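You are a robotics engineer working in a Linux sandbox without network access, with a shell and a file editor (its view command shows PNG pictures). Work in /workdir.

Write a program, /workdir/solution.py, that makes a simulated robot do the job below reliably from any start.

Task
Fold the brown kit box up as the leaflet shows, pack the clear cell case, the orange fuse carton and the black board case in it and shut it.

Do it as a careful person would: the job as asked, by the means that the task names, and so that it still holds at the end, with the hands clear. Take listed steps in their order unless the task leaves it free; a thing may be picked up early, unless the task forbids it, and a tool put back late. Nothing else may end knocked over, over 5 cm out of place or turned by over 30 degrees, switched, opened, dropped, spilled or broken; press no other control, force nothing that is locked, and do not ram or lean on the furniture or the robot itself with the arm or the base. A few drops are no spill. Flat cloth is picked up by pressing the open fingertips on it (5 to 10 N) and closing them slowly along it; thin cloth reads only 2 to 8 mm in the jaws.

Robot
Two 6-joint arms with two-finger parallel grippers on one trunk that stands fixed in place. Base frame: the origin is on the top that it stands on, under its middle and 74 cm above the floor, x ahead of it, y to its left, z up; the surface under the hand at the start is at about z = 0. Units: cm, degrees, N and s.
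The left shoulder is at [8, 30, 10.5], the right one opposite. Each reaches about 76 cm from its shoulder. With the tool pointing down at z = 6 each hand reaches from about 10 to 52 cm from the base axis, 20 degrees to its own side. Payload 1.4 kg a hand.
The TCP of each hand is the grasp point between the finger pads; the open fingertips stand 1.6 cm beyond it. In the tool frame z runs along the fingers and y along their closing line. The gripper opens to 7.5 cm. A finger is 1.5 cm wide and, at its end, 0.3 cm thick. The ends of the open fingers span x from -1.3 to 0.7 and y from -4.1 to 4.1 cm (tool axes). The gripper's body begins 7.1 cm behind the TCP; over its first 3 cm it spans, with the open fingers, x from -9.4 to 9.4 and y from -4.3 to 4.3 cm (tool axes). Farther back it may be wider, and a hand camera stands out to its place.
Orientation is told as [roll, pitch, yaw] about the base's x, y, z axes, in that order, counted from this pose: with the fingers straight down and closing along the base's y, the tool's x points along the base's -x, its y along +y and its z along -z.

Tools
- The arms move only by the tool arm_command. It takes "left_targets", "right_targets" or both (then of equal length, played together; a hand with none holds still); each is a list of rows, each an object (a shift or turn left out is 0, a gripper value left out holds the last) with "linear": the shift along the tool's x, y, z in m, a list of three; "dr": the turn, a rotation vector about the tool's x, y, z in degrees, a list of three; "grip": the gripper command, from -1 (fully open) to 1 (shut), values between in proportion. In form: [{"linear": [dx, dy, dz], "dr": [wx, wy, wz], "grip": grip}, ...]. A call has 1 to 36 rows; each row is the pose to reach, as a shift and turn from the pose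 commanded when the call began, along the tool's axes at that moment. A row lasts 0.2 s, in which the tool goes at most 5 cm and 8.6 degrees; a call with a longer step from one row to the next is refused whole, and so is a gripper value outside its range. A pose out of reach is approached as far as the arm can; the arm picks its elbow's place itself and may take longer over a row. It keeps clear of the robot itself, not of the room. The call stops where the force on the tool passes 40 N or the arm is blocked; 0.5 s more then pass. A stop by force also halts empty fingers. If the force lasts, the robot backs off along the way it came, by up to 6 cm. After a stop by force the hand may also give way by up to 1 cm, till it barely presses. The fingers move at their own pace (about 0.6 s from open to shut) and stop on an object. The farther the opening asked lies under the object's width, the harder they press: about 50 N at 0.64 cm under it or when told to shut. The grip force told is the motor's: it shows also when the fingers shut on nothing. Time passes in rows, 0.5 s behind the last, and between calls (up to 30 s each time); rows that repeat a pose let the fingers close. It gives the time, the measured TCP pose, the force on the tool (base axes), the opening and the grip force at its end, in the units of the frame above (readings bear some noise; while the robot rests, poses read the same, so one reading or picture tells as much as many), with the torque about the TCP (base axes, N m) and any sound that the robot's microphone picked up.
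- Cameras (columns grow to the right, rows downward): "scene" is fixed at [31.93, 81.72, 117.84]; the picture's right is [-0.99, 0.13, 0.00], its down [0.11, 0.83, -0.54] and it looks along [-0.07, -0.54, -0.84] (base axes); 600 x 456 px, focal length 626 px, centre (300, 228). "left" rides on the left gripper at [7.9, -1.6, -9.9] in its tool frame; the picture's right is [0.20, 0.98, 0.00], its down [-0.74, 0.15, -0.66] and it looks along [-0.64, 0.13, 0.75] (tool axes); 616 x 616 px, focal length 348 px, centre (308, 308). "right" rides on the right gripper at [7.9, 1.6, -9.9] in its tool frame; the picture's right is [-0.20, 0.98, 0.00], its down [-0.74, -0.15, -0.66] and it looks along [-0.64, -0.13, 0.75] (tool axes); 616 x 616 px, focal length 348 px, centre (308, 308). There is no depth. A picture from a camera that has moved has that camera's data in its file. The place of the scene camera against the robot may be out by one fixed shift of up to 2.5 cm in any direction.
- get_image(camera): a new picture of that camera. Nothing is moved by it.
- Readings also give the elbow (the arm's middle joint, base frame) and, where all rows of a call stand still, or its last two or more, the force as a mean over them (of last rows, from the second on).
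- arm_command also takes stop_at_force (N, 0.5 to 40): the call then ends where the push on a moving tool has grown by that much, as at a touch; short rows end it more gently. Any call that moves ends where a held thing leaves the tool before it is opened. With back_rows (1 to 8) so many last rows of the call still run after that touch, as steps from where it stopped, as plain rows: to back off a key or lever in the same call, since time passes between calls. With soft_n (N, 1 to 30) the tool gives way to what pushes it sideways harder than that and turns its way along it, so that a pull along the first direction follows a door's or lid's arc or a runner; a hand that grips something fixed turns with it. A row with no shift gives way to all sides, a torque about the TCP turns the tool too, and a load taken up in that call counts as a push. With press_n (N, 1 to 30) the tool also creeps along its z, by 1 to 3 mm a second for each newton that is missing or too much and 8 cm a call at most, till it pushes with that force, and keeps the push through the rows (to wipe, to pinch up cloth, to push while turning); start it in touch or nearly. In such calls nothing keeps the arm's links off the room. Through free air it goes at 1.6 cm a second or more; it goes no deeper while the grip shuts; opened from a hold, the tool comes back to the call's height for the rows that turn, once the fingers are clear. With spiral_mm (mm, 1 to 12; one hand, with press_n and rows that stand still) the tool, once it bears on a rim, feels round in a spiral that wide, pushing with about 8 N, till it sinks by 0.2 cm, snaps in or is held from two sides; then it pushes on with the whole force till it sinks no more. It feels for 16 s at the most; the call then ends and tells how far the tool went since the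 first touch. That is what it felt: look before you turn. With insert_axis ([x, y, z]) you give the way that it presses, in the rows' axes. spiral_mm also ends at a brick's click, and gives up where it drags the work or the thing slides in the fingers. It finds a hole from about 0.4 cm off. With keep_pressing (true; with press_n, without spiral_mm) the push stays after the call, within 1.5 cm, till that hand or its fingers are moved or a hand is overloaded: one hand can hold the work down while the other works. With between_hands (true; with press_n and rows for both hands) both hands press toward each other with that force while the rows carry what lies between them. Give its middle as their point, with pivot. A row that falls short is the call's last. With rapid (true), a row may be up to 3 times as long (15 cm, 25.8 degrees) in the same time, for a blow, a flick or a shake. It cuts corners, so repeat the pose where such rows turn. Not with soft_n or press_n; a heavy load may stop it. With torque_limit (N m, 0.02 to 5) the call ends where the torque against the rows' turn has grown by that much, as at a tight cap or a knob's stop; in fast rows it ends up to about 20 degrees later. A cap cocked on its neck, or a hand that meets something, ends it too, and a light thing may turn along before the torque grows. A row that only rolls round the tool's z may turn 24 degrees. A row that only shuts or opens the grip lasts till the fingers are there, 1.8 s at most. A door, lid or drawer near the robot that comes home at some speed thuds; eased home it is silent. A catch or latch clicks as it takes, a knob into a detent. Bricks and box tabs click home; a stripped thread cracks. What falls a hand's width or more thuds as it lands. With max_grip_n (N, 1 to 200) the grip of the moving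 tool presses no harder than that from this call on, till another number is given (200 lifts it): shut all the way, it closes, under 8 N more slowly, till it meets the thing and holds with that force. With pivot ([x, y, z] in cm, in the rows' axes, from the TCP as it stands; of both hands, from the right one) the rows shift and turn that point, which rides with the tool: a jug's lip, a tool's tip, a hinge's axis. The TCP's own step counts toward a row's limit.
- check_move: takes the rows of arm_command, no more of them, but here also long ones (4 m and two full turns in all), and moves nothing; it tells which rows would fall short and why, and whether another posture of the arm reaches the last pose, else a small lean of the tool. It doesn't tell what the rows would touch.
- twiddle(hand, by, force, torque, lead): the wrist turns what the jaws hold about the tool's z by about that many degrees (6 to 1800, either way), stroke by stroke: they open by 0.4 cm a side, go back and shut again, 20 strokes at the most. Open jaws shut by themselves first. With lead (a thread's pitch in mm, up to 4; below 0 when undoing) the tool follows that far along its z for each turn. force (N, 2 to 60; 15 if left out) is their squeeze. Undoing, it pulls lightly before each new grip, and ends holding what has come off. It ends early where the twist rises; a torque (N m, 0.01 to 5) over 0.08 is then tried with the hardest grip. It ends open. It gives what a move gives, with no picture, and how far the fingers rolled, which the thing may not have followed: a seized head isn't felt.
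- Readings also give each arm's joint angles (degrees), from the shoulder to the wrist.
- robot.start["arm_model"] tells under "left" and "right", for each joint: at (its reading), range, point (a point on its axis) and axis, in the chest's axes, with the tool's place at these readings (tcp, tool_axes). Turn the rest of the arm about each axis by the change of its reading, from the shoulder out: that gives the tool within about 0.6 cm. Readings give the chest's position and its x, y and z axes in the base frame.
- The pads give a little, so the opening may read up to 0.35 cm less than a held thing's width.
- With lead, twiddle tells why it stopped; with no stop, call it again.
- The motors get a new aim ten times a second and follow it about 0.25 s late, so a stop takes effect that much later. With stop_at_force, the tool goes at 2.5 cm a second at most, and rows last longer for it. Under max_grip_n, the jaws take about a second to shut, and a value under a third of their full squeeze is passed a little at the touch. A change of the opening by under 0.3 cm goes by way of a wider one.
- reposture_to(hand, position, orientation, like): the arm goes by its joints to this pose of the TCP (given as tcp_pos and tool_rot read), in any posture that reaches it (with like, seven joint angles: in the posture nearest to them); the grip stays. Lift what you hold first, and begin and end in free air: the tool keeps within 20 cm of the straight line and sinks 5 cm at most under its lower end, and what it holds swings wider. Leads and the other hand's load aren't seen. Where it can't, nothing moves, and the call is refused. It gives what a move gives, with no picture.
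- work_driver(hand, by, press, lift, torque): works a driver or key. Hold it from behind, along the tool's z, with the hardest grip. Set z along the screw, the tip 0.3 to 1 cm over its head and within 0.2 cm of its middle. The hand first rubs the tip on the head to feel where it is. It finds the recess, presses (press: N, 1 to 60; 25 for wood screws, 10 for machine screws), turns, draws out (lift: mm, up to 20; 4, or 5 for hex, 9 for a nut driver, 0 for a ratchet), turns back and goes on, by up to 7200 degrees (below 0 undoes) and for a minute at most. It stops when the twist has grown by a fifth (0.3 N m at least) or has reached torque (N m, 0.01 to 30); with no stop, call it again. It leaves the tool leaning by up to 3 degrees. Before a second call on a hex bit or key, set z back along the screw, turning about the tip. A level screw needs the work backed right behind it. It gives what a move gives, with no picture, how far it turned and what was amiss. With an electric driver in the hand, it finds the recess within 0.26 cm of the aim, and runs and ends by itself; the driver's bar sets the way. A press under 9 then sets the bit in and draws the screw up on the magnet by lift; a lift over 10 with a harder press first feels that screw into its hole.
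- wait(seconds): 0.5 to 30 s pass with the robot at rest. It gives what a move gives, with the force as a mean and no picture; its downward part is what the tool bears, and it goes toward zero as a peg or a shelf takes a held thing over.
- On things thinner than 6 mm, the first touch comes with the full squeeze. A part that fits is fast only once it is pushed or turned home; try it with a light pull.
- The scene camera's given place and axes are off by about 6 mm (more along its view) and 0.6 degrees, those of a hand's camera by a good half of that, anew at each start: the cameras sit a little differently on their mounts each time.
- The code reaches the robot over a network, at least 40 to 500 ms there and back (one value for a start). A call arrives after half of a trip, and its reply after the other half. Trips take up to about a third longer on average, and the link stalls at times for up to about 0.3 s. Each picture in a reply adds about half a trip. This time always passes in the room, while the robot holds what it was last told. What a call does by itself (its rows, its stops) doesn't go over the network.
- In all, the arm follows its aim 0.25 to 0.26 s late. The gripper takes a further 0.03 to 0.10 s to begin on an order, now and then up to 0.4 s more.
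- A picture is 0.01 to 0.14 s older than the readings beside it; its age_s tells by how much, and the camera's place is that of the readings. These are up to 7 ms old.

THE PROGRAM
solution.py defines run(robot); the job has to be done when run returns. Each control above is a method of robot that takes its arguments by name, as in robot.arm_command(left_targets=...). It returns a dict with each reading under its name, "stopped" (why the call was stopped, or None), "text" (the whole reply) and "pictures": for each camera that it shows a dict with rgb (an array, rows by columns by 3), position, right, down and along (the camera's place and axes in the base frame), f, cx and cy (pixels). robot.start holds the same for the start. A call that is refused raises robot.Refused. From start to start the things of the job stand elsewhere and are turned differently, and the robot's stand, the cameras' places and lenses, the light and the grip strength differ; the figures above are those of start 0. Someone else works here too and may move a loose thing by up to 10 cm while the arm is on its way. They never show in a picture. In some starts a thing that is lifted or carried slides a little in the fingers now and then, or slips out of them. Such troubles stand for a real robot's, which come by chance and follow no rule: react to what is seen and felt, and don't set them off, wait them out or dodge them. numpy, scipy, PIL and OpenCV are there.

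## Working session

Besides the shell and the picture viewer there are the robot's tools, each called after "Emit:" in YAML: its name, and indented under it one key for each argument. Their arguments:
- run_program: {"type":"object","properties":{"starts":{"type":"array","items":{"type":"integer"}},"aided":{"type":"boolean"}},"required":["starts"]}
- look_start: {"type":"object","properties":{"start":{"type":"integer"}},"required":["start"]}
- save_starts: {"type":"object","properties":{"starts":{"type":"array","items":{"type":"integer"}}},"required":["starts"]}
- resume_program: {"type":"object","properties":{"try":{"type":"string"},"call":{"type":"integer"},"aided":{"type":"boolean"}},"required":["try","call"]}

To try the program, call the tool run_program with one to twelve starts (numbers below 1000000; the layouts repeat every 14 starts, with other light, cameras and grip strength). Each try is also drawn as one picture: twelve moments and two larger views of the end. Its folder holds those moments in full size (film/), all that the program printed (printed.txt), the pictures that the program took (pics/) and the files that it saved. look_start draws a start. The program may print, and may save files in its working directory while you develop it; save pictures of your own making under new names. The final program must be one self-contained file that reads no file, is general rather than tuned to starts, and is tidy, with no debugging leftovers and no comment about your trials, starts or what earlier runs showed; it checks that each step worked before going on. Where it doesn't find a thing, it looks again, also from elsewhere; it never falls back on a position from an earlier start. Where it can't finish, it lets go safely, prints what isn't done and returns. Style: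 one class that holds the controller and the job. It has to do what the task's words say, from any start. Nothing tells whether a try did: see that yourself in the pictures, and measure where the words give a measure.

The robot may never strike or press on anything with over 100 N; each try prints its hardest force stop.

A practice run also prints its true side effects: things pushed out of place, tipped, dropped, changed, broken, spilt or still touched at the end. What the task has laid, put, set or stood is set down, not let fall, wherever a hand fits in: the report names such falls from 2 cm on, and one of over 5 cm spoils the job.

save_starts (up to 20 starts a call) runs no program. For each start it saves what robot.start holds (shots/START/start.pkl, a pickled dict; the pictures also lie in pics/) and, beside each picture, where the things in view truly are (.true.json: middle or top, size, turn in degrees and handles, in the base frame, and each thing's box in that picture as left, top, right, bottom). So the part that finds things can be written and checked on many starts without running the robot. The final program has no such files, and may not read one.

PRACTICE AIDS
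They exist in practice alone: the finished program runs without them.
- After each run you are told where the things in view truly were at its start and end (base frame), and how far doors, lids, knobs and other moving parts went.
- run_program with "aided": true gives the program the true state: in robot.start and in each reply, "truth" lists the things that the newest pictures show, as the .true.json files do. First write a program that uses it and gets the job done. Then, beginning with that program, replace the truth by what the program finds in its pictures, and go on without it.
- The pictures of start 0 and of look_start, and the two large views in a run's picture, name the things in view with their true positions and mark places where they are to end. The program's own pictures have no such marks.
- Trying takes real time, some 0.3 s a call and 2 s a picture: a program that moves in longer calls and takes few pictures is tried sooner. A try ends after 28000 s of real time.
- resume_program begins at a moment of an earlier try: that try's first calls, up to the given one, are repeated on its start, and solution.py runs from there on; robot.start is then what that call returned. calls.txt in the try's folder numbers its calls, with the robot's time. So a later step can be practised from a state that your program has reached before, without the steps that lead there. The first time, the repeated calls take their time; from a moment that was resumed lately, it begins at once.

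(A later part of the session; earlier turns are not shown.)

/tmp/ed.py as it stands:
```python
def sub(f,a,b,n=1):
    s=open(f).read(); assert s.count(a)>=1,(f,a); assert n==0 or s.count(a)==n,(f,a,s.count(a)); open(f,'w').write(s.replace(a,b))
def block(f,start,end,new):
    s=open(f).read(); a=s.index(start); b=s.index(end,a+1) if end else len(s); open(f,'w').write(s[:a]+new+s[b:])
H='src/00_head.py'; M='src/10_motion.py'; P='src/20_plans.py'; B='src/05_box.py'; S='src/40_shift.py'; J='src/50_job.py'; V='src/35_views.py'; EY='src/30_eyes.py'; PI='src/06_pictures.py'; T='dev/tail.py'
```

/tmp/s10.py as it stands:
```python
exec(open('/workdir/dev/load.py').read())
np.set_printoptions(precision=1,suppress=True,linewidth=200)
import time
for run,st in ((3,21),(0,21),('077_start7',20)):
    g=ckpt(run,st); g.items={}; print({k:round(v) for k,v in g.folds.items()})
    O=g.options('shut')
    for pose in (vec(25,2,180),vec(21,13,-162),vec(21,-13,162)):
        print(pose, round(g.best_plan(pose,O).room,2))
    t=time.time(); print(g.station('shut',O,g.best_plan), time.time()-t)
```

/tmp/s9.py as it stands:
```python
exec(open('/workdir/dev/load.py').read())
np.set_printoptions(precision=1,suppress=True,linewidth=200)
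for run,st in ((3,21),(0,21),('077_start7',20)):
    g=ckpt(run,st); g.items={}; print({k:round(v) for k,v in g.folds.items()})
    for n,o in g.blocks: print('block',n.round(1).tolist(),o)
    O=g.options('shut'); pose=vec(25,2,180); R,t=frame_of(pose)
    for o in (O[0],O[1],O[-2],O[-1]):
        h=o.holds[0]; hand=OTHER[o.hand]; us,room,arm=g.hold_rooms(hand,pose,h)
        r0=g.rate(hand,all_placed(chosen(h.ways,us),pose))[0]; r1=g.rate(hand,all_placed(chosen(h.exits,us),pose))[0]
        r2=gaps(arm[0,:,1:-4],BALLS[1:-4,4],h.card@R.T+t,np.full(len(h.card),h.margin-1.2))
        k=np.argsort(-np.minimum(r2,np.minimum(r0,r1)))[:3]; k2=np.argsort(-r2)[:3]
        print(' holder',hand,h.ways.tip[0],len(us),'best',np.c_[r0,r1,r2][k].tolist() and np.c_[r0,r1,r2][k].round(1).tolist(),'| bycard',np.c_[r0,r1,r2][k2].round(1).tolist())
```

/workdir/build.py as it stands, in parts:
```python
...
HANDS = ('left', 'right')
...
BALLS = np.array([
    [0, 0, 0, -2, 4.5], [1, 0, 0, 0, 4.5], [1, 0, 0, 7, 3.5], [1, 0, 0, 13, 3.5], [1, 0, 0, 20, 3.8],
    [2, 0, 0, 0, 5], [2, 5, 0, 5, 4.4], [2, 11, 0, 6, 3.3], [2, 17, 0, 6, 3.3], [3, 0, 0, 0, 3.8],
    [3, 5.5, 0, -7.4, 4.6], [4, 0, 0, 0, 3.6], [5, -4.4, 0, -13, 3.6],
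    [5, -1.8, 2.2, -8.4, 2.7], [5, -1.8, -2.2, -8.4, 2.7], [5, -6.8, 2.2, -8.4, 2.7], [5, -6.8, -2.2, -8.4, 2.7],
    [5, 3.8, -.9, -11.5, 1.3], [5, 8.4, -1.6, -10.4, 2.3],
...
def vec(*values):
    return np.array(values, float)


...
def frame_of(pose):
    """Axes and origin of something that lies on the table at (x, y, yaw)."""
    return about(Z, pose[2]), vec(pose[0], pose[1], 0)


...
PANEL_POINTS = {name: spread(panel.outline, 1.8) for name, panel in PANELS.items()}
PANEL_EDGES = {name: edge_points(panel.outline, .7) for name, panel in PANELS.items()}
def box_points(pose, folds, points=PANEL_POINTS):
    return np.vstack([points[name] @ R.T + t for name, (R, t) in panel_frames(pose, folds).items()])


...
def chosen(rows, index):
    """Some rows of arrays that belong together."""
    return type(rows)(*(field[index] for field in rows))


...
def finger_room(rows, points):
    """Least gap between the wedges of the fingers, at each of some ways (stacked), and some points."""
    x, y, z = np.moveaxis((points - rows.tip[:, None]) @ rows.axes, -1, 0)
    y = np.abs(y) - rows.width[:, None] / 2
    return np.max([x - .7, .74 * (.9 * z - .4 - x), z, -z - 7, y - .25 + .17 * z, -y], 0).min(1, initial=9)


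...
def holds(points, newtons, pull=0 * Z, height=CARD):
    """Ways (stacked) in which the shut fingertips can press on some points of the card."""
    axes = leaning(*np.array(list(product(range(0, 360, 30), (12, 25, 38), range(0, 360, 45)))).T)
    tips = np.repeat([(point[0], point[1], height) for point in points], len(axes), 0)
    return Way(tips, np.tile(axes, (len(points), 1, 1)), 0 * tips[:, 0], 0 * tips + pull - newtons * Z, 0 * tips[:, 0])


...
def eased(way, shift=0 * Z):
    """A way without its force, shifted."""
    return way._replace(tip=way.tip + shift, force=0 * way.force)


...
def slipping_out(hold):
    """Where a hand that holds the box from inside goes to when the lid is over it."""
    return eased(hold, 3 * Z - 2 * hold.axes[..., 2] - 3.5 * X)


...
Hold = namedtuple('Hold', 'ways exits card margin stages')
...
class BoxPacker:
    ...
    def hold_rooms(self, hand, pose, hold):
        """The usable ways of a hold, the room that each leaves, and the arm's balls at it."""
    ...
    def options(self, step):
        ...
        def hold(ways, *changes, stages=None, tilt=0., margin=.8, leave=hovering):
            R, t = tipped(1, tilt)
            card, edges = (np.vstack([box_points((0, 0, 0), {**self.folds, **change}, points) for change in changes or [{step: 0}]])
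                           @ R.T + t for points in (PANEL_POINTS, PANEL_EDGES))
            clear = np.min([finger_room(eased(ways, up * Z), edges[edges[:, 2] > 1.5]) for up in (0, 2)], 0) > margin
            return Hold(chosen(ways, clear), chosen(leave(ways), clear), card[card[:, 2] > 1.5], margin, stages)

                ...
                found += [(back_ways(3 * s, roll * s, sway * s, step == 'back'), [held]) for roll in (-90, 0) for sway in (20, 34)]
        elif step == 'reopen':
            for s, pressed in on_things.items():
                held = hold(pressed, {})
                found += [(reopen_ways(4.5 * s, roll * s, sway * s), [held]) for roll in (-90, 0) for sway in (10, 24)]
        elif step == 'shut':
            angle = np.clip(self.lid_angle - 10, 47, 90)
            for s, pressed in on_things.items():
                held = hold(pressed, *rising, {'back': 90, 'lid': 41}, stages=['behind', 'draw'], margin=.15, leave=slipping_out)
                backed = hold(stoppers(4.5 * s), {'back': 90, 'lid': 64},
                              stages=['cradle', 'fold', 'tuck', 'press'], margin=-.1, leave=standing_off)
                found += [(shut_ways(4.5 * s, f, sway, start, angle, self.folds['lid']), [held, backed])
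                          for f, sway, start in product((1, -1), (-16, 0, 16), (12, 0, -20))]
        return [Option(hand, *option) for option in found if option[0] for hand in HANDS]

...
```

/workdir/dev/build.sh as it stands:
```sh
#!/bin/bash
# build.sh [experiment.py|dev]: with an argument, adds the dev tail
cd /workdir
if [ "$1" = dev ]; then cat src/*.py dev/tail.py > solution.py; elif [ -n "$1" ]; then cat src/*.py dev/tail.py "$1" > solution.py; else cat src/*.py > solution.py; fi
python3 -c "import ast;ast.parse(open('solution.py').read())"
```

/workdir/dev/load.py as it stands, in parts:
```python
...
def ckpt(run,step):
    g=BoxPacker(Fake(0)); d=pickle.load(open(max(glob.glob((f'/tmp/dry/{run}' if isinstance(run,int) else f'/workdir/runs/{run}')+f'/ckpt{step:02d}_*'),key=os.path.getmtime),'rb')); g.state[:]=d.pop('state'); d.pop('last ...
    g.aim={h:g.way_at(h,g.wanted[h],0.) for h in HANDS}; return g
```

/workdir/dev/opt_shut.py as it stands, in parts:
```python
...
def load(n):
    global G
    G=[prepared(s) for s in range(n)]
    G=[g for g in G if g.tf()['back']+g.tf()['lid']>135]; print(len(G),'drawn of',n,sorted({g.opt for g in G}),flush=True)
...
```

```bash
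cd /workdir; OMP_NUM_THREADS=1 python3 /tmp/s9.py; sed -n 476,486p src/05_box.py; grep -n "def shut_ways" -A45 src/05_box.py
```

```text
{'front': 89, 'rim': 82, 'inner': 96, 'back': 45, 'lid': 1, 'flap': 60, 'left side': 93, 'left front ear': 86, 'left back ear': 89, 'left wing': 96, 'right side': 90, 'right front ear': 89, 'right back ear': 88, 'right wing': 97}
block [[-0.6, -0.8, 0.0], [0.6, 0.8, 0.0], [0.8, -0.6, 0.0], [-0.8, 0.5, 0.4], [0.0, 0.0, 1.0]] [ -7.7  49.7  50.3 -28.8  26.5]
block [[-0.7, -0.7, 0.0], [0.7, 0.7, 0.0], [0.7, -0.7, 0.0], [-0.7, 0.7, 0.0], [0.0, 0.0, 1.0]] [116.8 183.2 145.5 -45.5 100. ]
 holder right [-2.5  6.   2.6] 68 best [[5.0, 5.8, -0.4], [3.9, 0.6, -0.4], [5.2, 5.7, -0.5]] | bycard [[3.4, -2.1, 0.2], [2.0, -2.2, -0.1], [-0.1, -1.4, -0.1]]
 holder left [-2.5  6.   2.6] 45 best [[3.4, 5.5, -0.2], [0.9, 0.1, -0.2], [0.9, 0.2, -0.3]] | bycard [[3.4, 5.5, -0.2], [0.9, 0.1, -0.2], [0.9, 0.2, -0.3]]
 holder right [-2.5 -6.   2.5] 49 best [[2.3, 3.8, 0.2], [4.6, 2.6, 0.1], [4.7, 4.8, 0.0]] | bycard [[2.3, 3.8, 0.2], [4.6, 2.6, 0.1], [3.0, -7.7, 0.0]]
 holder left [-2.5 -6.   2.5] 82 best [[6.4, 2.0, 0.7], [6.1, 4.4, 0.2], [4.8, 0.1, 0.3]] | bycard [[6.4, 2.0, 0.7], [4.8, 0.1, 0.3], [6.1, 4.4, 0.2]]
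{'front': 85, 'rim': 64, 'inner': 98, 'back': 48, 'lid': 3, 'flap': 55, 'left side': 88, 'left front ear': 92, 'left back ear': 93, 'left wing': 96, 'right side': 89, 'right front ear': 89, 'right back ear': 86, 'right wing': 98}
block [[-0.7, -0.7, 0.0], [0.7, 0.7, 0.0], [0.7, -0.7, 0.0], [-0.6, 0.7, 0.4], [0.0, 0.0, 1.0]] [-11.1  53.1  48.  -26.6  26.5]
block [[-0.7, -0.7, 0.0], [0.7, 0.7, 0.0], [0.7, -0.7, 0.0], [-0.7, 0.7, 0.0], [0.0, 0.0, 1.0]] [118.4 181.6 148.6 -48.6 100. ]
block [[-0.7, -0.7, 0.0], [0.7, 0.7, 0.0], [0.7, -0.7, 0.0], [-0.7, 0.7, 0.0], [0.0, 0.0, 1.0]] [-58.6  78.6  50.3 -24.3  13. ]
 holder right [-2.5  6.   2.6] 72 best [[0.5, -0.3, 0.4], [1.1, 0.2, -0.3], [2.4, -0.2, -0.6]] | bycard [[0.5, -0.3, 0.4], [-0.0, -0.8, 0.3], [0.9, -1.5, -0.3]]
 holder left [-2.5  6.   2.6] 50 best [[4.4, 6.3, -0.1], [3.1, 5.4, -0.3], [2.0, 1.7, -0.7]] | bycard [[4.4, 6.3, -0.1], [3.1, 5.4, -0.3], [-0.1, -7.2, -0.6]]
 holder right [-2.5 -6.   2.5] 54 best [[3.8, 3.5, 0.1], [4.5, 4.9, -0.2], [2.9, 6.3, -0.5]] | bycard [[3.8, 3.5, 0.1], [4.5, 4.9, -0.2], [1.5, -8.9, -0.3]]
 holder left [-2.5 -6.   2.5] 89 best [[5.9, 5.3, 0.8], [6.1, 3.4, 0.3], [5.6, 7.3, 0.2]] | bycard [[5.9, 5.3, 0.8], [6.1, 3.4, 0.3], [5.6, 7.3, 0.2]]
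{'front': 86, 'rim': 73, 'inner': 97, 'back': 47, 'lid': 0, 'flap': 66, 'left side': 91, 'left front ear': 90, 'left back ear': 83, 'left wing': 101, 'right side': 91, 'right front ear': 94, 'right back ear': 89, 'right wing': 102}
block [[-0.7, -0.7, 0.0], [0.7, 0.7, 0.0], [0.7, -0.7, 0.0], [-0.7, 0.6, 0.4], [0.0, 0.0, 1.0]] [-16.7  58.7  48.6 -27.2  26.5]
block [[-0.7, -0.7, 0.0], [0.7, 0.7, 0.0], [0.7, -0.7, 0.0], [-0.7, 0.7, 0.0], [0.0, 0.0, 1.0]] [111.8 188.2 151.4 -51.4 100. ]
 holder right [-2.5  6.   2.6] 59 best [[0.6, -0.3, 0.3], [0.6, -0.1, -0.5], [3.0, 0.5, -0.6]] | bycard [[-0.3, -1.1, 0.4], [0.6, -0.3, 0.3], [0.6, -1.3, 0.2]]
 holder left [-2.5  6.   2.6] 38 best [[3.8, 5.6, 0.0], [2.9, 6.5, -0.3], [3.1, 4.6, -0.5]] | bycard [[3.8, 5.6, 0.0], [2.9, 6.5, -0.3], [3.1, 4.6, -0.5]]
 holder right [-2.5 -6.   2.5] 43 best [[5.8, 4.2, 0.1], [4.6, 4.6, -0.1], [1.6, -0.3, -0.3]] | bycard [[1.0, -12.8, 0.4], [5.8, 4.2, 0.1], [4.6, 4.6, -0.1]]
 holder left [-2.5 -6.   2.5] 76 best [[5.4, 4.9, 0.8], [5.2, 6.6, 0.4], [5.6, 3.1, 0.3]] | bycard [[5.4, 4.9, 0.8], [5.2, 6.6, 0.4], [5.6, 3.1, 0.3]]
# ---------------------------------------------------------------- the things to pack
HIDDEN, OTHER_SORT, TABLE, BROWN, PAPER, GREEN, ORANGE, YELLOW = range(8)
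# Length, width and height; its Y in the box; the size of what isn't clear; the sort of its pixels and how well they fill it.
Item = namedtuple('Item', 'size slot seen sort share')
ITEMS = {'clear cell case': Item(vec(7.4, 4.4, 2.3), 5., vec(6.7, 3.6, 2.1), GREEN, .8),
         'orange fuse carton': Item(vec(7.2, 3.2, 2.8), 0., vec(7.2, 3.2, 2.8), ORANGE, .85),
         'black board case': Item(vec(7.7, 4.5, 2.2), -5., vec(7.7, 4.5, 2.2), YELLOW, .55)}
# A way to take a thing somewhere: the room at its ends, the hand, its grip, and the thing's poses and heights.
Carry = namedtuple('Carry', 'room hand grip poses heights')


351:def shut_ways(y, finger, sway, start, angle, bent):
352-    """Draws the lid over from an angle with one finger, folds the flap under with the other and presses the lid home.
353-
354-    A lid whose crease is bent already is taken lower down, so that the finger pulls the back wall upright by it.
355-    """
356-    def at(a, lean, forward=0., down=0., shift=0 * Z):
357-        overlap = np.interp(a, (50, 90, 130), (1.8, 2, 2.2) + np.clip(bent / 15, 0, 1.3) * vec(1, 1, 0))
358-        point = lid_end(y, a) - overlap * arc(0, -X, max(a, 90 + lean), 1) - .2 * normal(-X, a)
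359-        return pad(point + shift, -X, finger, -lean, 6.8, -forward * X - down * Z, sway)
360-
361-    def on_lid(a):
362-        return lid_end(y, a) - arc(0, -X, a, 4.2) - .2 * normal(-X, a)
363-
364-    def cradling(a, flap, radius, down=2.5, clear=0.):
365-        span = lid_end(y, a) + arc(0, -X, a + flap, radius) - (.15 + clear) * normal(-X, a + flap) - on_lid(a)
366-        tilt = np.degrees(np.arcsin(unit(span)[2]))
367-        return pad(on_lid(a), -X, finger, tilt, np.linalg.norm(span), -down * Z, sway)._replace(finger=-finger)
368-
369-    def pressing(a, lean, down, width):
370-        return pad(on_lid(a), -X, finger, -lean, width, -down * Z, sway)
371-
372-    draw = [(47, start), (62, start + 3, 1, -.5), (75, start + 8, 1.5), (90, start + 10, 2, 1),
373-            (104, start + 10, 2, 2.5), (116, start + 10, 1.5, 3), (131, start / 2 + 6, .5, 3.5)]
374-    draw = [row for row in draw if row[0] > angle - 8]
375-    above = np.interp(angle, (47, 90), (5, 3))
376-    return {'behind': [at(angle - 5, draw[0][1], shift=2 * X + above * Z), at(angle - 5, draw[0][1], shift=1.5 * X)],
377-            'draw': [at(*row) for row in draw],
378-            'swing': [at(143, 4, 0, 4), at(150, -8, 0, 3.5)],
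379-            'cradle': [cradling(149, 45, 2.55, clear=.4), cradling(149, 62, 2.55)],
380-            'fold': [cradling(150, 82, 2.75, 2.7), cradling(151, 102, 2.65, 2.7), cradling(153, 126, 2.3, 2.7)],
381-            'tuck': [cradling(a, 126, 2.3, 5.1) for a in (161, 170)],
382-            'press': [pressing(171, 10, 5, 4.25), pressing(175, -2, 6, 5.2), pressing(178, -8, 7, 5.4), pressing(181, -10, 9, 5.4)]}
383-
384-
385-def stoppers(y):
386-    """Ways (stacked) in which the shut fingertips can stand against the back wall."""
387-    return stacked([touching(vec(6.55, y, 2.2), -X, leaning(azimuth, lean, roll), 0., -5 * X)
388-                    for azimuth, lean in ((0, 18), (0, 30), (40, 22), (-40, 22), (40, 35), (-40, 35), (60, 38), (-60, 38))
389-                    for roll in range(0, 360, 30)])
390-
391-
392-def holds(points, newtons, pull=0 * Z, height=CARD):
393-    """Ways (stacked) in which the shut fingertips can press on some points of the card."""
394-    axes = leaning(*np.array(list(product(range(0, 360, 30), (12, 25, 38), range(0, 360, 45)))).T)
395-    tips = np.repeat([(point[0], point[1], height) for point in points], len(axes), 0)
396-    return Way(tips, np.tile(axes, (len(points), 1, 1)), 0 * tips[:, 0], 0 * tips + pull - newtons * Z, 0 * tips[:, 0])
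```

```bash
cd /workdir; cat > /tmp/s11.py <<'E'
exec(open('/workdir/dev/load.py').read())
np.set_printoptions(precision=1,suppress=True,linewidth=200)
for run,st in ((3,21),('077_start7',20)):
    g=ckpt(run,st); g.items={}
    changes=[{'back': a, 'lid': 0} for a in (50, 90)]+[{'back': 90, 'lid': 41}]
    card, edges = (np.vstack([box_points((0, 0, 0), {**g.folds, **c}, p) for c in changes]) for p in (PANEL_POINTS, PANEL_EDGES))
    pose=vec(25,2,180); R,t=frame_of(pose)
    for s in (1,-1):
      for x,y in ((-2.5,6),(-2.5,5),(-2.5,4),(-3.1,5),(-3.1,4),(-2,5),(-2,4),(-2.5,3.4)):
        ways=holds([(x,s*y)],12,height=2.55)
        clear=np.min([finger_room(eased(ways, up * Z), edges[edges[:, 2] > 1.5]) for up in (0, 2)], 0) > .15
        h=Hold(chosen(ways, clear), chosen(slipping_out(ways), clear), card[card[:, 2] > 1.5], .15, None)
        out=[]
        for hand in HANDS:
            us,room,arm=g.hold_rooms(hand,pose,h)
            if not len(us): out.append(None); continue
            k=room.argmax()
            d=np.linalg.norm(arm[0,k,1:-4][:,None]-(h.card@R.T+t)[None],axis=2)-BALLS[1:-4,4][:,None]
            b,p=np.unravel_index(d.argmin(),d.shape)
            out.append((hand,np.sort(room)[::-1][:3].round(1).tolist(),b+1,h.card[p].round(1).tolist()))
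        print(s,x,y,clear.sum(),out)
E
OMP_NUM_THREADS=1 python3 /tmp/s11.py
```

```text
1 -2.5 6 116 [('left', [-0.2, -0.3, -0.3], np.int64(22), [6.4, 5.7, 5.9]), ('right', [-0.4, -0.4, -0.5], np.int64(11), [3.8, 0.0, 17.4])]
1 -2.5 5 134 [('left', [-0.3, -0.3, -0.3], np.int64(14), [-4.3, 3.5, 12.4]), ('right', [-0.2, -0.3, -0.4], np.int64(15), [1.7, -1.5, 9.5])]
1 -2.5 4 148 [('left', [-0.2, -0.2, -0.3], np.int64(19), [2.9, 3.9, 8.1]), ('right', [-0.3, -0.3, -0.4], np.int64(14), [-1.4, 6.5, 13.0])]
1 -3.1 5 126 [('left', [-0.0, -0.2, -0.3], np.int64(13), [-3.1, -1.0, 12.6]), ('right', [-0.4, -0.4, -0.5], np.int64(13), [0.5, 3.9, 10.8])]
1 -3.1 4 140 [('left', [-0.3, -0.3, -0.3], np.int64(13), [-3.1, -2.8, 12.6]), ('right', [-0.4, -0.5, -0.5], np.int64(13), [-3.1, 2.6, 12.6])]
1 -2 5 133 [('left', [-0.2, -0.2, -0.3], np.int64(14), [-4.3, 1.8, 12.4]), ('right', [-0.4, -0.4, -0.4], np.int64(15), [-4.3, 0.0, 12.4])]
1 -2 4 151 [('left', [-0.1, -0.2, -0.3], np.int64(14), [-4.3, 1.8, 12.4]), ('right', [-0.4, -0.5, -0.5], np.int64(13), [-4.3, 1.8, 12.4])]
1 -2.5 3.4 154 [('left', [-0.2, -0.3, -0.3], np.int64(14), [-4.3, 1.8, 12.4]), ('right', [-0.2, -0.3, -0.3], np.int64(11), [3.8, -1.8, 17.4])]
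-1 -2.5 6 118 [('left', [0.7, 0.2, 0.1], np.int64(19), [-2.4, -8.3, 9.6]), ('right', [0.1, 0.0, -0.0], np.int64(14), [-3.1, -1.0, 12.6])]
-1 -2.5 5 134 [('left', [0.2, 0.2, -0.1], np.int64(19), [-2.4, -8.3, 9.6]), ('right', [0.2, 0.1, -0.0], np.int64(14), [-3.1, -1.0, 12.6])]
-1 -2.5 4 147 [('left', [0.5, -0.1, -0.3], np.int64(19), [-2.4, -8.3, 9.6]), ('right', [0.1, 0.0, -0.1], np.int64(14), [-3.1, 0.8, 12.6])]
-1 -3.1 5 127 [('left', [0.1, 0.0, 0.0], np.int64(14), [-4.3, -5.3, 12.4]), ('right', [0.4, 0.3, 0.1], np.int64(14), [-3.1, 0.8, 12.6])]
-1 -3.1 4 138 [('left', [0.2, -0.1, -0.3], np.int64(14), [-4.3, -7.0, 12.4]), ('right', [0.2, 0.2, -0.0], np.int64(14), [-3.1, 0.8, 12.6])]
-1 -2 5 132 [('left', [0.1, 0.1, -0.1], np.int64(13), [-2.8, -7.6, 12.7]), ('right', [0.7, 0.2, -0.1], np.int64(18), [3.8, -3.5, 17.4])]
-1 -2 4 150 [('left', [0.3, -0.2, -0.3], np.int64(19), [-2.4, -8.3, 9.6]), ('right', [0.3, 0.1, -0.2], np.int64(18), [3.8, -3.5, 17.4])]
-1 -2.5 3.4 154 [('left', [0.5, -0.2, -0.3], np.int64(13), [-1.7, -8.5, 11.0]), ('right', [0.1, 0.1, -0.1], np.int64(14), [-3.1, 0.8, 12.6])]
1 -2.5 6 103 [('left', [0.1, -0.3, -0.5], np.int64(13), [-3.1, -1.0, 12.5]), ('right', [-0.3, -0.6, -0.6], np.int64(13), [-4.3, 5.3, 12.1])]
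1 -2.5 5 120 [('left', [0.0, -0.0, -0.5], np.int64(13), [-3.1, -1.0, 12.5]), ('right', [-0.1, -0.4, -0.5], np.int64(18), [3.7, 7.0, 17.1])]
1 -2.5 4 129 [('left', [0.0, -0.2, -0.5], np.int64(13), [-3.1, -2.8, 12.5]), ('right', [0.1, -0.2, -0.4], np.int64(18), [3.7, 7.0, 17.1])]
1 -3.1 5 123 [('left', [-0.0, -0.3, -0.5], np.int64(14), [-4.3, 0.0, 12.1]), ('right', [-0.1, -0.2, -0.2], np.int64(18), [3.7, 7.0, 17.1])]
1 -3.1 4 131 [('left', [-0.0, -0.2, -0.3], np.int64(22), [6.4, 3.5, 4.1]), ('right', [-0.1, -0.1, -0.3], np.int64(13), [-4.3, 3.5, 12.1])]
1 -2 5 123 [('left', [0.1, -0.5, -0.5], np.int64(13), [-3.1, -1.0, 12.5]), ('right', [-0.3, -0.5, -0.5], np.int64(13), [-4.3, 3.5, 12.1])]
1 -2 4 139 [('left', [0.1, -0.2, -0.2], np.int64(13), [-3.1, -2.8, 12.5]), ('right', [-0.1, -0.2, -0.4], np.int64(18), [4.8, 6.2, 16.6])]
1 -2.5 3.4 143 [('left', [0.0, -0.5, -0.5], np.int64(13), [-3.1, -2.8, 12.5]), ('right', [-0.1, -0.3, -0.3], np.int64(18), [3.7, 5.3, 17.1])]
-1 -2.5 6 103 [('left', [0.8, 0.3, -0.1], np.int64(18), [3.7, -1.8, 17.1]), ('right', [0.1, -0.1, -0.3], np.int64(13), [-4.3, -5.3, 12.1])]
-1 -2.5 5 120 [('left', [0.9, 0.4, -0.0], np.int64(19), [-2.4, -8.1, 9.6]), ('right', [0.9, 0.1, 0.1], np.int64(13), [-4.3, -1.8, 12.1])]
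-1 -2.5 4 129 [('left', [0.9, 0.1, 0.0], np.int64(19), [-1.4, -8.1, 8.5]), ('right', [0.2, -0.1, -0.3], np.int64(13), [-4.3, -3.5, 12.1])]
-1 -3.1 5 123 [('left', [1.1, 0.2, 0.1], np.int64(13), [-4.3, -7.0, 12.1]), ('right', [0.0, -0.0, -0.0], np.int64(14), [-4.3, 1.8, 12.1])]
-1 -3.1 4 131 [('left', [0.2, 0.2, 0.1], np.int64(14), [-4.3, -7.0, 12.1]), ('right', [0.7, 0.1, -0.1], np.int64(13), [-4.3, -3.5, 12.1])]
-1 -2 5 123 [('left', [0.6, 0.2, -0.0], np.int64(19), [-1.4, -8.1, 8.5]), ('right', [0.4, 0.1, -0.2], np.int64(13), [-4.3, -1.8, 12.1])]
-1 -2 4 139 [('left', [0.5, 0.0, -0.4], np.int64(19), [-1.4, -8.1, 8.5]), ('right', [0.5, 0.3, -0.2], np.int64(13), [-4.3, -1.8, 12.1])]
-1 -2.5 3.4 142 [('left', [0.4, -0.2, -0.4], np.int64(13), [-1.7, -8.4, 11.0]), ('right', [0.1, 0.0, -0.2], np.int64(13), [-4.3, -1.8, 12.1])]
```

```bash
cd /workdir; python3 - <<'E'
exec(open('/tmp/ed.py').read())
sub(P,"held = hold(pressed, *rising, {'back': 90, 'lid': 41}, stages","held = hold(pressed, *rising, {'back': 90, 'lid': 34}, stages",1)
E
OMP_NUM_THREADS=1 python3 /tmp/s10.py; bash dev/build.sh dev
```

```text
{'front': 89, 'rim': 82, 'inner': 96, 'back': 45, 'lid': 1, 'flap': 60, 'left side': 93, 'left front ear': 86, 'left back ear': 89, 'left wing': 96, 'right side': 90, 'right front ear': 89, 'right back ear': 88, 'right wing': 97}
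[ 25.   2. 180.] -0.11
[  21.   13. -162.] 0.99
[ 21. -13. 162.] -1.0
(np.float64(0.674589867651635), array([  22.5,   13. , -162. ])) 1.3590822219848633
{'front': 85, 'rim': 64, 'inner': 98, 'back': 48, 'lid': 3, 'flap': 55, 'left side': 88, 'left front ear': 92, 'left back ear': 93, 'left wing': 96, 'right side': 89, 'right front ear': 89, 'right back ear': 86, 'right wing': 98}
[ 25.   2. 180.] 0.58
[  21.   13. -162.] 1.12
[ 21. -13. 162.] -1.0
(np.float64(0.897865302071699), array([  21.,   13., -162.])) 0.8977508544921875
{'front': 86, 'rim': 73, 'inner': 97, 'back': 47, 'lid': 0, 'flap': 66, 'left side': 91, 'left front ear': 90, 'left back ear': 83, 'left wing': 101, 'right side': 91, 'right front ear': 94, 'right back ear': 89, 'right wing': 102}
[ 25.   2. 180.] 1.53
[  21.   13. -162.] 0.47
[ 21. -13. 162.] 1.48
(np.float64(1.3070673916385076), array([ 25.,   2., 180.])) 0.8475396633148193
```

Emit:
run_program:
  starts: [112,113,114,115,116,117,118,119,120,121,123,125]
  aided: true

```text
start 112: the program ran to its end; ended at 1788 s after 950 calls; force stops 0; side effects: none; picture: runs/080_start112/film.png
truly, at the start (base frame, cm): brown kit box middle [15.8, 15.2, 0.2], turned -101.0 degrees; brown kit box inside top [16.0, 15.1, 0.3], turned -101.0 degrees; orange fuse carton middle [34.7, 31.0, 1.4], turned -146.0 degrees; black board case middle [9.0, -10.8, 1.1], turned -166.0 degrees; brown kit box left lid wing middle [34.0, 22.0, 0.2], turned to 0.0 degrees (shut 90.0, open 0.0); brown kit box left back ear middle [26.1, 24.5, 0.2], turned to 0.0 degrees (shut 90.0, open 0.0); brown kit box lid flap middle [39.1, 10.7, 0.2], turned to 0.0 degrees (shut 90.0, open 0.0); brown kit box lid middle [31.8, 12.1, 0.2],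 turned to -0.0 degrees (shut 90.0, open 0.0); brown kit box left side middle [18.0, 26.1, 0.2], turned to 0.0 degrees (shut 90.0, open 0.0); brown kit box back wall middle [24.1, 13.6, 0.2], turned to -0.0 degrees (shut 90.0, open 0.0); leaflet middle [49.3, -5.3, 13.3], turned -136.0 degrees; brown kit box left front ear middle [9.6, 27.7, 0.2], turned to 0.0 degrees (shut 90.0, open 0.0); brown kit box front wall middle [7.6, 16.8, 0.2], turned to -0.0 degrees (shut 90.0, open 0.0); brown kit box right side middle [13.7, 4.3, 0.2], turned to 0.0 degrees (shut 90.0, open 0.0); brown kit box wall top middle [5.4, 17.2, 0.2], turned to -0.0 degrees (shut 90.0, open 0.0); parts bin middle [76.7, 22.3, 6.3], turned -135.0 degrees
truly, at the end (base frame, cm): brown kit box middle [20.7, 13.2, 0.2], turned 107.0 degrees; brown kit box inside top [20.5, 13.2, 0.3], turned 107.0 degrees; brown kit box right lid wing middle [17.8, 21.3, 2.5], turned to 97.6 degrees (shut 90.0, open 0.0); brown kit box right side middle [18.1, 22.0, 2.1], turned to 89.6 degrees (shut 90.0, open 0.0); brown kit box right front ear middle [24.6, 21.4, 2.1], turned to 89.5 degrees (shut 90.0, open 0.0); brown kit box wall top middle [26.6, 15.0, 4.1], turned to 85.1 degrees (shut 90.0, open 0.0); brown kit box lid middle [20.0, 13.0, 3.9], turned to 94.2 degrees (shut 90.0, open 0.0); brown kit box right back ear middle [12.9, 18.1, 2.1], turned to 89.2 degrees (shut 90.0, open 0.0); brown kit box lid flap middle [25.8, 14.7, 2.3], turned to 85.1 degrees (shut 90.0, open 0.0); brown kit box inner wall middle [26.2, 14.9, 2.2], turned to 93.8 degrees (shut 90.0, open 0.0); brown kit box front wall middle [26.9, 15.1, 2.1], turned to 89.2 degrees (shut 90.0, open 0.0); brown kit box back wall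 middle [14.5, 11.4, 2.1], turned to 86.9 degrees (shut 90.0, open 0.0); brown kit box left side middle [23.3, 4.5, 2.1], turned to 90.2 degrees (shut 90.0, open 0.0); leaflet middle [49.4, -5.4, 13.3], turned -136.0 degrees
truly, parts that move: brown kit box left lid wing turns from 90 (shut) to 0 (open) degrees: 0 at the start, 0 to 172 on the way, 101.6 at the end; brown kit box left back ear turns from 90 (shut) to 0 (open) degrees: 0 at the start, -56.5 to 155.2 on the way, 89.3 at the end; brown kit box lid flap turns from 90 (shut) to 0 (open) degrees: 0 at the start, 0 to 124.5 on the way, 85.1 at the end; brown kit box lid turns from 90 (shut) to 0 (open) degrees: -0 at the start, -3.6 to 94.3 on the way, 94.2 at the end; brown kit box left side turns from 90 (shut) to 0 (open) degrees: 0 at the start, 0 to 154 on the way, 90.2 at the end; brown kit box back wall turns from 90 (shut) to 0 (open) degrees: -0 at the start, -0.2 to 90.7 on the way, 86.9 at the end; brown kit box left front ear turns from 90 (shut) to 0 (open) degrees: 0 at the start, -56.5 to 156.7 on the way, 89.5 at the end; brown kit box front wall turns from 90 (shut) to 0 (open) degrees: -0 at the start, -0.1 to 90.7 on the way, 89.2 at the end
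right side: a move was refused (row 1 steps farther than a row can; nothing moved)
right wing: stopped in row 1 (right hand): the arm was blocked (hand on something outside); the commanded pose is now the measured one
The box is folded, packed and shut.

start 113: the program ran to its end; ended at 2015 s after 1005 calls; force stops 0; side effects: none; picture: runs/080_start113/film.png
truly, at the start (base frame, cm): brown kit box middle [31.5, 37.5, 0.2], turned -26.0 degrees; clear cell case middle [52.5, 60.2, 1.2], turned -26.0 degrees; brown kit box inside top [31.5, 37.7, 0.3], turned -26.0 degrees; orange fuse carton middle [53.7, 50.4, 1.4], turned -25.0 degrees; black board case middle [17.9, 1.7, 1.1], turned 77.0 degrees; brown kit box left lid wing middle [29.5, 56.8, 0.2], turned to 0.0 degrees (shut 90.0, open 0.0); brown kit box left back ear middle [25.1, 49.8, 0.2], turned to 0.0 degrees (shut 90.0, open 0.0); brown kit box left side middle [21.5, 42.3, 0.2], turned to 0.0 degrees (shut 90.0, open 0.0); brown kit box lid middle [38.5, 52.1, 0.2], turned to -0.0 degrees (shut 90.0, open 0.0); brown kit box lid flap middle [41.7, 58.8, 0.2], turned to 0.0 degrees (shut 90.0, open 0.0); brown kit box back wall middle [35.1, 45.0, 0.2], turned to -0.0 degrees (shut 90.0, open 0.0); brown kit box left front ear middle [17.8, 34.7, 0.2], turned to 0.0 degrees (shut 90.0, open 0.0); brown kit box right lid wing middle [47.8, 47.9, 0.2], turned to 0.0 degrees (shut 90.0, open 0.0); brown kit box front wall middle [27.8, 30.0, 0.2], turned to -0.0 degrees (shut 90.0, open 0.0); brown kit box right back ear middle [45.1, 40.2, 0.2], turned to 0.0 degrees (shut 90.0, open 0.0); brown kit box wall top middle [26.8, 27.9, 0.2], turned to -0.0 degrees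 (shut 90.0, open 0.0)
truly, at the end (base frame, cm): brown kit box middle [26.1, 2.0, 0.2], turned 90.0 degrees; brown kit box inside top [25.9, 2.0, 0.3], turned 90.0 degrees; brown kit box right side middle [26.1, 11.2, 2.1], turned to 89.7 degrees (shut 90.0, open 0.0); brown kit box right lid wing middle [25.6, 10.4, 2.5], turned to 102.0 degrees (shut 90.0, open 0.0); brown kit box right back ear middle [20.0, 8.9, 2.1], turned to 89.3 degrees (shut 90.0, open 0.0); brown kit box left side middle [26.1, -7.1, 2.1], turned to 90.3 degrees (shut 90.0, open 0.0); brown kit box lid middle [25.4, 2.0, 3.9], turned to 94.6 degrees (shut 90.0, open 0.0); brown kit box back wall middle [19.6, 2.0, 2.1], turned to 86.9 degrees (shut 90.0, open 0.0); brown kit box wall top middle [32.2, 2.0, 4.1], turned to 79.2 degrees (shut 90.0, open 0.0); brown kit box lid flap middle [31.3, 2.0, 2.2], turned to 84.8 degrees (shut 90.0, open 0.0); brown kit box inner wall middle [31.8, 2.0, 2.3], turned to 99.6 degrees (shut 90.0, open 0.0); brown kit box front wall middle [32.5, 2.0, 2.1], turned to 89.3 degrees (shut 90.0, open 0.0)
truly, parts that move: brown kit box left lid wing turns from 90 (shut) to 0 (open) degrees: 0 at the start, 0 to 169.5 on the way, 100.2 at the end; brown kit box left back ear turns from 90 (shut) to 0 (open) degrees: 0 at the start, -54.5 to 155.8 on the way, 89.3 at the end; brown kit box left side turns from 90 (shut) to 0 (open) degrees: 0 at the start, 0 to 153.4 on the way, 90.3 at the end; brown kit box lid turns from 90 (shut) to 0 (open) degrees: -0 at the start, -3.5 to 94.8 on the way, 94.6 at the end; brown kit box lid flap turns from 90 (shut) to 0 (open) degrees: 0 at the start, 0 to 125.7 on the way, 84.8 at the end; brown kit box back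 wall turns from 90 (shut) to 0 (open) degrees: -0 at the start, -0.3 to 90.7 on the way, 86.9 at the end; brown kit box left front ear turns from 90 (shut) to 0 (open) degrees: 0 at the start, -54.5 to 155.9 on the way, 89.5 at the end; brown kit box right lid wing turns from 90 (shut) to 0 (open) degrees: 0 at the start, 0 to 172 on the way, 102 at the end
The box is folded, packed and shut.

start 114: the program ran to its end; ended at 2153 s after 1132 calls; force stops 0; side effects: none; picture: runs/080_start114/film.png
truly, at the start (base frame, cm): brown kit box middle [24.5, 33.3, 0.2], turned 157.0 degrees; clear cell case middle [32.3, 50.7, 1.2], turned -12.0 degrees; brown kit box inside top [24.4, 33.1, 0.3], turned 157.0 degrees; orange fuse carton middle [47.8, 35.0, 1.4], turned 147.0 degrees; black board case middle [0.5, 17.8, 1.1], turned -95.0 degrees; brown kit box left side middle [34.7, 28.9, 0.2], turned to 0.0 degrees (shut 90.0, open 0.0); brown kit box left front ear middle [38.1, 36.7, 0.2], turned to 0.0 degrees (shut 90.0, open 0.0); brown kit box left back ear middle [31.4, 21.3, 0.2], turned to 0.0 degrees (shut 90.0, open 0.0); brown kit box front wall middle [27.8, 41.0, 0.2], turned to -0.0 degrees (shut 90.0, open 0.0); brown kit box wall top middle [28.7, 43.1, 0.2], turned to -0.0 degrees (shut 90.0, open 0.0); brown kit box inner wall middle [29.6, 45.1, 0.2], turned to 0.0 degrees (shut 90.0, open 0.0); brown kit box back wall middle [21.2, 25.6, 0.2], turned to -0.0 degrees (shut 90.0, open 0.0); brown kit box left lid wing middle [27.3, 14.1, 0.2], turned to 0.0 degrees (shut 90.0, open 0.0); brown kit box lid middle [18.1, 18.4, 0.2], turned to -0.0 degrees (shut 90.0, open 0.0); brown kit box right side middle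 [14.3, 37.6, 0.2], turned to 0.0 degrees (shut 90.0, open 0.0); leaflet middle [55.9, 4.2, 13.3], turned -139.0 degrees
truly, at the end (base frame, cm): brown kit box inside top [21.4, 13.1, 0.3], turned 109.0 degrees; brown kit box right lid wing middle [18.4, 21.3, 2.8], turned to 90.2 degrees (shut 90.0, open 0.0); brown kit box right side middle [18.7, 21.9, 2.1], turned to 89.4 degrees (shut 90.0, open 0.0); brown kit box wall top middle [27.4, 15.1, 4.1], turned to 83.5 degrees (shut 90.0, open 0.0); brown kit box lid middle [20.9, 12.9, 4.2], turned to 92.0 degrees (shut 90.0, open 0.0); brown kit box right back ear middle [13.6, 17.8, 2.1], turned to 89.2 degrees (shut 90.0, open 0.0); brown kit box lid flap middle [26.6, 14.8, 2.8], turned to 87.0 degrees (shut 90.0, open 0.0); brown kit box inner wall middle [27.0, 15.0, 2.2], turned to 95.4 degrees (shut 90.0, open 0.0); brown kit box front wall middle [27.7, 15.2, 2.1], turned to 89.2 degrees (shut 90.0, open 0.0); brown kit box back wall middle [15.4, 11.1, 2.1], turned to 86.7 degrees (shut 90.0, open 0.0); brown kit box left side middle [24.5, 4.5, 2.1], turned to 89.6 degrees (shut 90.0, open 0.0)
truly, parts that move: brown kit box left side turns from 90 (shut) to 0 (open) degrees: 0 at the start, -0.2 to 146.7 on the way, 89.6 at the end; brown kit box left front ear turns from 90 (shut) to 0 (open) degrees: 0 at the start, -28.9 to 158.1 on the way, 89.5 at the end; brown kit box left back ear turns from 90 (shut) to 0 (open) degrees: 0 at the start, -28.8 to 156.4 on the way, 89.2 at the end; brown kit box front wall turns from 90 (shut) to 0 (open) degrees: -0 at the start, -0.1 to 90.7 on the way, 89.2 at the end; brown kit box wall top turns from 90 (shut) to 0 (open) degrees: -0 at the start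, -0 to 98.6 on the way, 83.5 at the end; brown kit box inner wall turns from 90 (shut) to 0 (open) degrees: 0 at the start, 0 to 111.4 on the way, 95.4 at the end; brown kit box back wall turns from 90 (shut) to 0 (open) degrees: -0 at the start, -0.4 to 90.7 on the way, 86.7 at the end; brown kit box left lid wing turns from 90 (shut) to 0 (open) degrees: 0 at the start, 0 to 172 on the way, 101.9 at the end
left side: stopped in row 2 (right hand): the arm was blocked (hand on something outside); the commanded pose is now the measured one
left side: stopped in row 2 (right hand): the arm was blocked (hand on something outside); the commanded pose is now the measured one
left side: stopped in row 1 (left hand): the arm was blocked (hand on something outside); the commanded pose is now the measured one
The box is folded, packed and shut.

start 115: the program ran to its end; ended at 1918 s after 981 calls; force stops 0; side effects: none; picture: runs/080_start115/film.png
truly, at the start (base frame, cm): brown kit box middle [35.4, 33.8, 0.2], turned 170.0 degrees; clear cell case middle [37.1, 55.7, 1.2], turned 108.0 degrees; brown kit box inside top [35.4, 33.6, 0.3], turned 170.0 degrees; orange fuse carton middle [55.7, 49.0, 1.4], turned 1.0 degrees; black board case middle [11.8, 4.4, 1.1], turned 128.0 degrees; brown kit box right front ear middle [26.0, 44.1, 0.2], turned to 0.0 degrees (shut 90.0, open 0.0); brown kit box inner wall middle [37.7, 46.5, 0.2], turned to 0.0 degrees (shut 90.0, open 0.0); brown kit box wall top middle [37.3, 44.3, 0.2], turned to -0.0 degrees (shut 90.0, open 0.0); brown kit box front wall middle [36.9, 42.0, 0.2], turned to -0.0 degrees (shut 90.0, open 0.0); brown kit box right side middle [24.5, 35.7, 0.2], turned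 to 0.0 degrees (shut 90.0, open 0.0); leaflet middle [49.4, -1.8, 13.3], turned -125.0 degrees; brown kit box left front ear middle [47.8, 40.1, 0.2], turned to 0.0 degrees (shut 90.0, open 0.0); brown kit box back wall middle [33.9, 25.5, 0.2], turned to -0.0 degrees (shut 90.0, open 0.0); brown kit box left side middle [46.3, 31.8, 0.2], turned to 0.0 degrees (shut 90.0, open 0.0); brown kit box lid flap middle [31.2, 10.5, 0.2], turned to 0.0 degrees (shut 90.0, open 0.0)
truly, at the end (base frame, cm): brown kit box middle [25.7, 3.3, 0.2], turned 89.0 degrees; brown kit box inside top [25.6, 3.3, 0.3], turned 89.0 degrees; brown kit box right side middle [25.8, 12.5, 2.1], turned to 89.7 degrees (shut 90.0, open 0.0); brown kit box right lid wing middle [25.3, 11.7, 2.3], turned to 102.0 degrees (shut 90.0, open 0.0); brown kit box right back ear middle [19.7, 10.3, 2.1], turned to 89.3 degrees (shut 90.0, open 0.0); brown kit box lid middle [25.0, 3.3, 3.8], turned to 95.8 degrees (shut 90.0, open 0.0); brown kit box left side middle [25.6, -5.8, 2.1], turned to 90.2 degrees (shut 90.0, open 0.0); brown kit box back wall middle [19.2, 3.4, 2.1], turned to 87.1 degrees (shut 90.0, open 0.0); brown kit box wall top middle [31.8, 3.3, 4.1], turned to 80.6 degrees (shut 90.0, open 0.0); brown kit box inner wall middle [31.4, 3.3, 2.3], turned to 98.2 degrees (shut 90.0, open 0.0); brown kit box lid flap middle [31.0, 3.3, 1.9], turned to 83.6 degrees (shut 90.0, open 0.0); brown kit box front wall middle [32.2, 3.3, 2.1], turned to 89.3 degrees (shut 90.0, open 0.0)
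truly, parts that move: brown kit box right front ear turns from 90 (shut) to 0 (open) degrees: 0 at the start, -53.1 to 161 on the way, 89.5 at the end; brown kit box inner wall turns from 90 (shut) to 0 (open) degrees: 0 at the start, 0 to 112.6 on the way, 98.2 at the end; brown kit box wall top turns from 90 (shut) to 0 (open) degrees: -0 at the start, -0 to 94.7 on the way, 80.6 at the end; brown kit box front wall turns from 90 (shut) to 0 (open) degrees: -0 at the start, -0.1 to 90.7 on the way, 89.3 at the end; brown kit box right side turns from 90 (shut) to 0 (open) degrees: 0 at the start, 0 to 153 on the way, 89.7 at the end; brown kit box left front ear turns from 90 (shut) to 0 (open) degrees: 0 at the start, -28 to 154 on the way, 89.5 at the end; brown kit box back wall turns from 90 (shut) to 0 (open) degrees: -0 at the start, -0.5 to 90.7 on the way, 87.1 at the end; brown kit box left side turns from 90 (shut) to 0 (open) degrees: 0 at the start, 0 to 146.4 on the way, 90.2 at the end
left side: stopped in row 6 (left hand): the arm was blocked (hand on something outside); the commanded pose is now the measured one
orange fuse carton: the orange fuse carton is not where it was
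The box is folded, packed and shut.

start 116: the program ran to its end; ended at 1613 s after 885 calls; force stops 0; side effects: none; picture: runs/080_start116/film.png
truly, at the start (base frame, cm): brown kit box middle [25.3, 29.6, 0.2], turned -141.0 degrees; clear cell case middle [28.8, 53.1, 1.2], turned -65.0 degrees; brown kit box inside top [25.4, 29.4, 0.3], turned -141.0 degrees; orange fuse carton middle [52.2, 42.6, 1.4], turned 10.0 degrees; black board case middle [19.8, 2.6, 1.1], turned 98.0 degrees; brown kit box inner wall middle [17.1, 39.6, 0.2], turned to 0.0 degrees (shut 90.0, open 0.0); brown kit box wall top middle [18.5, 37.8, 0.2], turned to -0.0 degrees (shut 90.0, open 0.0); brown kit box left front ear middle [28.5, 43.2, 0.2], turned to 0.0 degrees (shut 90.0, open 0.0); brown kit box front wall middle [20.0, 36.1, 0.2], turned to -0.0 degrees (shut 90.0, open 0.0); brown kit box left side middle [33.9, 36.6, 0.2], turned to 0.0 degrees (shut 90.0, open 0.0); brown kit box right front ear middle [11.3, 29.1, 0.2], turned to 0.0 degrees (shut 90.0, open 0.0); brown kit box right side middle [16.7, 22.5, 0.2], turned to 0.0 degrees (shut 90.0, open 0.0); brown kit box left back ear middle [39.1, 30.2, 0.2], turned to 0.0 degrees (shut 90.0, open 0.0); brown kit box right lid wing middle [27.9, 10.4, 0.2], turned to 0.0 degrees (shut 90.0, open 0.0); brown kit box back wall middle [30.6, 23.1, 0.2], turned to -0.0 degrees (shut 90.0, open 0.0); brown kit box lid flap middle [40.3, 11.3, 0.2], turned to 0.0 degrees (shut 90.0, open 0.0)
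truly, at the end (base frame, cm): brown kit box middle [22.3, 13.2, 0.2], turned 109.0 degrees; brown kit box inside top [22.1, 13.2, 0.3], turned 109.0 degrees; brown kit box right lid wing middle [19.1, 21.0, 2.5], turned to 101.7 degrees (shut 90.0, open 0.0); brown kit box right side middle [19.4, 21.9, 2.1], turned to 90.5 degrees (shut 90.0, open 0.0); brown kit box wall top middle [28.1, 15.2, 4.1], turned to 80.1 degrees (shut 90.0, open 0.0); brown kit box lid middle [21.6, 13.0, 3.9], turned to 94.1 degrees (shut 90.0, open 0.0); brown kit box right back ear middle [14.3, 17.8, 2.1], turned to 89.3 degrees (shut 90.0, open 0.0); brown kit box lid flap middle [27.3, 14.9, 2.3], turned to 85.2 degrees (shut 90.0, open 0.0); brown kit box inner wall middle [27.7, 15.0, 2.3], turned to 98.7 degrees (shut 90.0, open 0.0); brown kit box front wall middle [28.4, 15.3, 2.1], turned to 89.3 degrees (shut 90.0, open 0.0); brown kit box back wall middle [16.1, 11.1, 2.1], turned to 86.9 degrees (shut 90.0, open 0.0); brown kit box left side middle [25.2, 4.5, 2.1], turned to 89.6 degrees (shut 90.0, open 0.0)
truly, parts that move: brown kit box inner wall turns from 90 (shut) to 0 (open) degrees: 0 at the start, 0 to 113.2 on the way, 98.7 at the end; brown kit box wall top turns from 90 (shut) to 0 (open) degrees: -0 at the start, -0 to 95.1 on the way, 80.1 at the end; brown kit box left front ear turns from 90 (shut) to 0 (open) degrees: 0 at the start, -34.1 to 150.9 on the way, 89.5 at the end; brown kit box front wall turns from 90 (shut) to 0 (open) degrees: -0 at the start, -0.1 to 90.7 on the way, 89.3 at the end; brown kit box left side turns from 90 (shut) to 0 (open) degrees: 0 at the start, 0 to 147.9 on the way, 89.6 at the end; brown kit box right front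 ear turns from 90 (shut) to 0 (open) degrees: 0 at the start, -68.3 to 159 on the way, 89.5 at the end; brown kit box right side turns from 90 (shut) to 0 (open) degrees: 0 at the start, 0 to 157.8 on the way, 90.5 at the end; brown kit box left back ear turns from 90 (shut) to 0 (open) degrees: 0 at the start, -34.1 to 152.7 on the way, 89.2 at the end
The box is folded, packed and shut.

start 117: the program ran to its end; ended at 1821 s after 956 calls; force stops 0; side effects: none; picture: runs/080_start117/film.png
truly, at the start (base frame, cm): brown kit box middle [26.1, 34.3, 0.2], turned -131.0 degrees; clear cell case middle [52.6, 41.5, 1.2], turned 121.0 degrees; brown kit box inside top [26.2, 34.2, 0.3], turned -131.0 degrees; orange fuse carton middle [35.0, 49.9, 1.4], turned -114.0 degrees; black board case middle [12.5, 16.4, 1.1], turned -89.0 degrees; brown kit box left front ear middle [26.9, 48.3, 0.2], turned to 0.0 degrees (shut 90.0, open 0.0); brown kit box inner wall middle [16.3, 42.8, 0.2], turned to 0.0 degrees (shut 90.0, open 0.0); brown kit box wall top middle [18.0, 41.3, 0.2], turned to -0.0 degrees (shut 90.0, open 0.0); brown kit box front wall middle [19.7, 39.8, 0.2], turned to -0.0 degrees (shut 90.0, open 0.0); brown kit box left side middle [33.3, 42.7, 0.2], turned to 0.0 degrees (shut 90.0, open 0.0); brown kit box right front ear middle [12.4, 31.5, 0.2], turned to 0.0 degrees (shut 90.0, open 0.0); brown kit box left back ear middle [39.6, 37.3, 0.2], turned to 0.0 degrees (shut 90.0, open 0.0); brown kit box back wall middle [32.4, 28.9, 0.2], turned to -0.0 degrees (shut 90.0, open 0.0); brown kit box right side middle [18.8, 25.9, 0.2], turned to 0.0 degrees (shut 90.0, open 0.0); leaflet middle [61.0, 9.6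, 13.3], turned -133.0 degrees; brown kit box right lid wing middle [31.9, 15.9, 0.2], turned to 0.0 degrees (shut 90.0, open 0.0)
truly, at the end (base frame, cm): brown kit box middle [24.9, 3.1, 0.2], turned 91.0 degrees; brown kit box inside top [24.8, 3.1, 0.3], turned 91.0 degrees; brown kit box right side middle [24.8, 12.2, 2.1], turned to 90.6 degrees (shut 90.0, open 0.0); brown kit box right lid wing middle [24.3, 11.5, 2.5], turned to 101.6 degrees (shut 90.0, open 0.0); brown kit box left side middle [25.1, -6.1, 2.1], turned to 89.7 degrees (shut 90.0, open 0.0); brown kit box lid middle [24.2, 3.0, 3.9], turned to 94.7 degrees (shut 90.0, open 0.0); brown kit box wall top middle [31.0, 3.1, 4.1], turned to 84.4 degrees (shut 90.0, open 0.0); brown kit box back wall middle [18.4, 3.0, 2.1], turned to 87.0 degrees (shut 90.0, open 0.0); brown kit box lid flap middle [30.2, 3.1, 2.2], turned to 84.7 degrees (shut 90.0, open 0.0); brown kit box inner wall middle [30.7, 3.1, 2.2], turned to 94.5 degrees (shut 90.0, open 0.0); brown kit box front wall middle [31.4, 3.1, 2.1], turned to 89.2 degrees (shut 90.0, open 0.0)
truly, parts that move: brown kit box left front ear turns from 90 (shut) to 0 (open) degrees: 0 at the start, -33 to 154.9 on the way, 89.5 at the end; brown kit box inner wall turns from 90 (shut) to 0 (open) degrees: 0 at the start, 0 to 111.1 on the way, 94.5 at the end; brown kit box wall top turns from 90 (shut) to 0 (open) degrees: -0 at the start, -0 to 98.2 on the way, 84.4 at the end; brown kit box front wall turns from 90 (shut) to 0 (open) degrees: -0 at the start, -0.1 to 90.7 on the way, 89.2 at the end; brown kit box left side turns from 90 (shut) to 0 (open) degrees: 0 at the start, 0 to 147.6 on the way, 89.7 at the end; brown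 kit box right front ear turns from 90 (shut) to 0 (open) degrees: 0 at the start, -67.8 to 160.2 on the way, 89.5 at the end; brown kit box left back ear turns from 90 (shut) to 0 (open) degrees: 0 at the start, -32.9 to 156.2 on the way, 89.3 at the end; brown kit box back wall turns from 90 (shut) to 0 (open) degrees: -0 at the start, -0.4 to 90.7 on the way, 87 at the end
The box is folded, packed and shut.

start 118: the program ran to its end; ended at 2247 s after 1219 calls; force stops 0; side effects: none; picture: runs/080_start118/film.png
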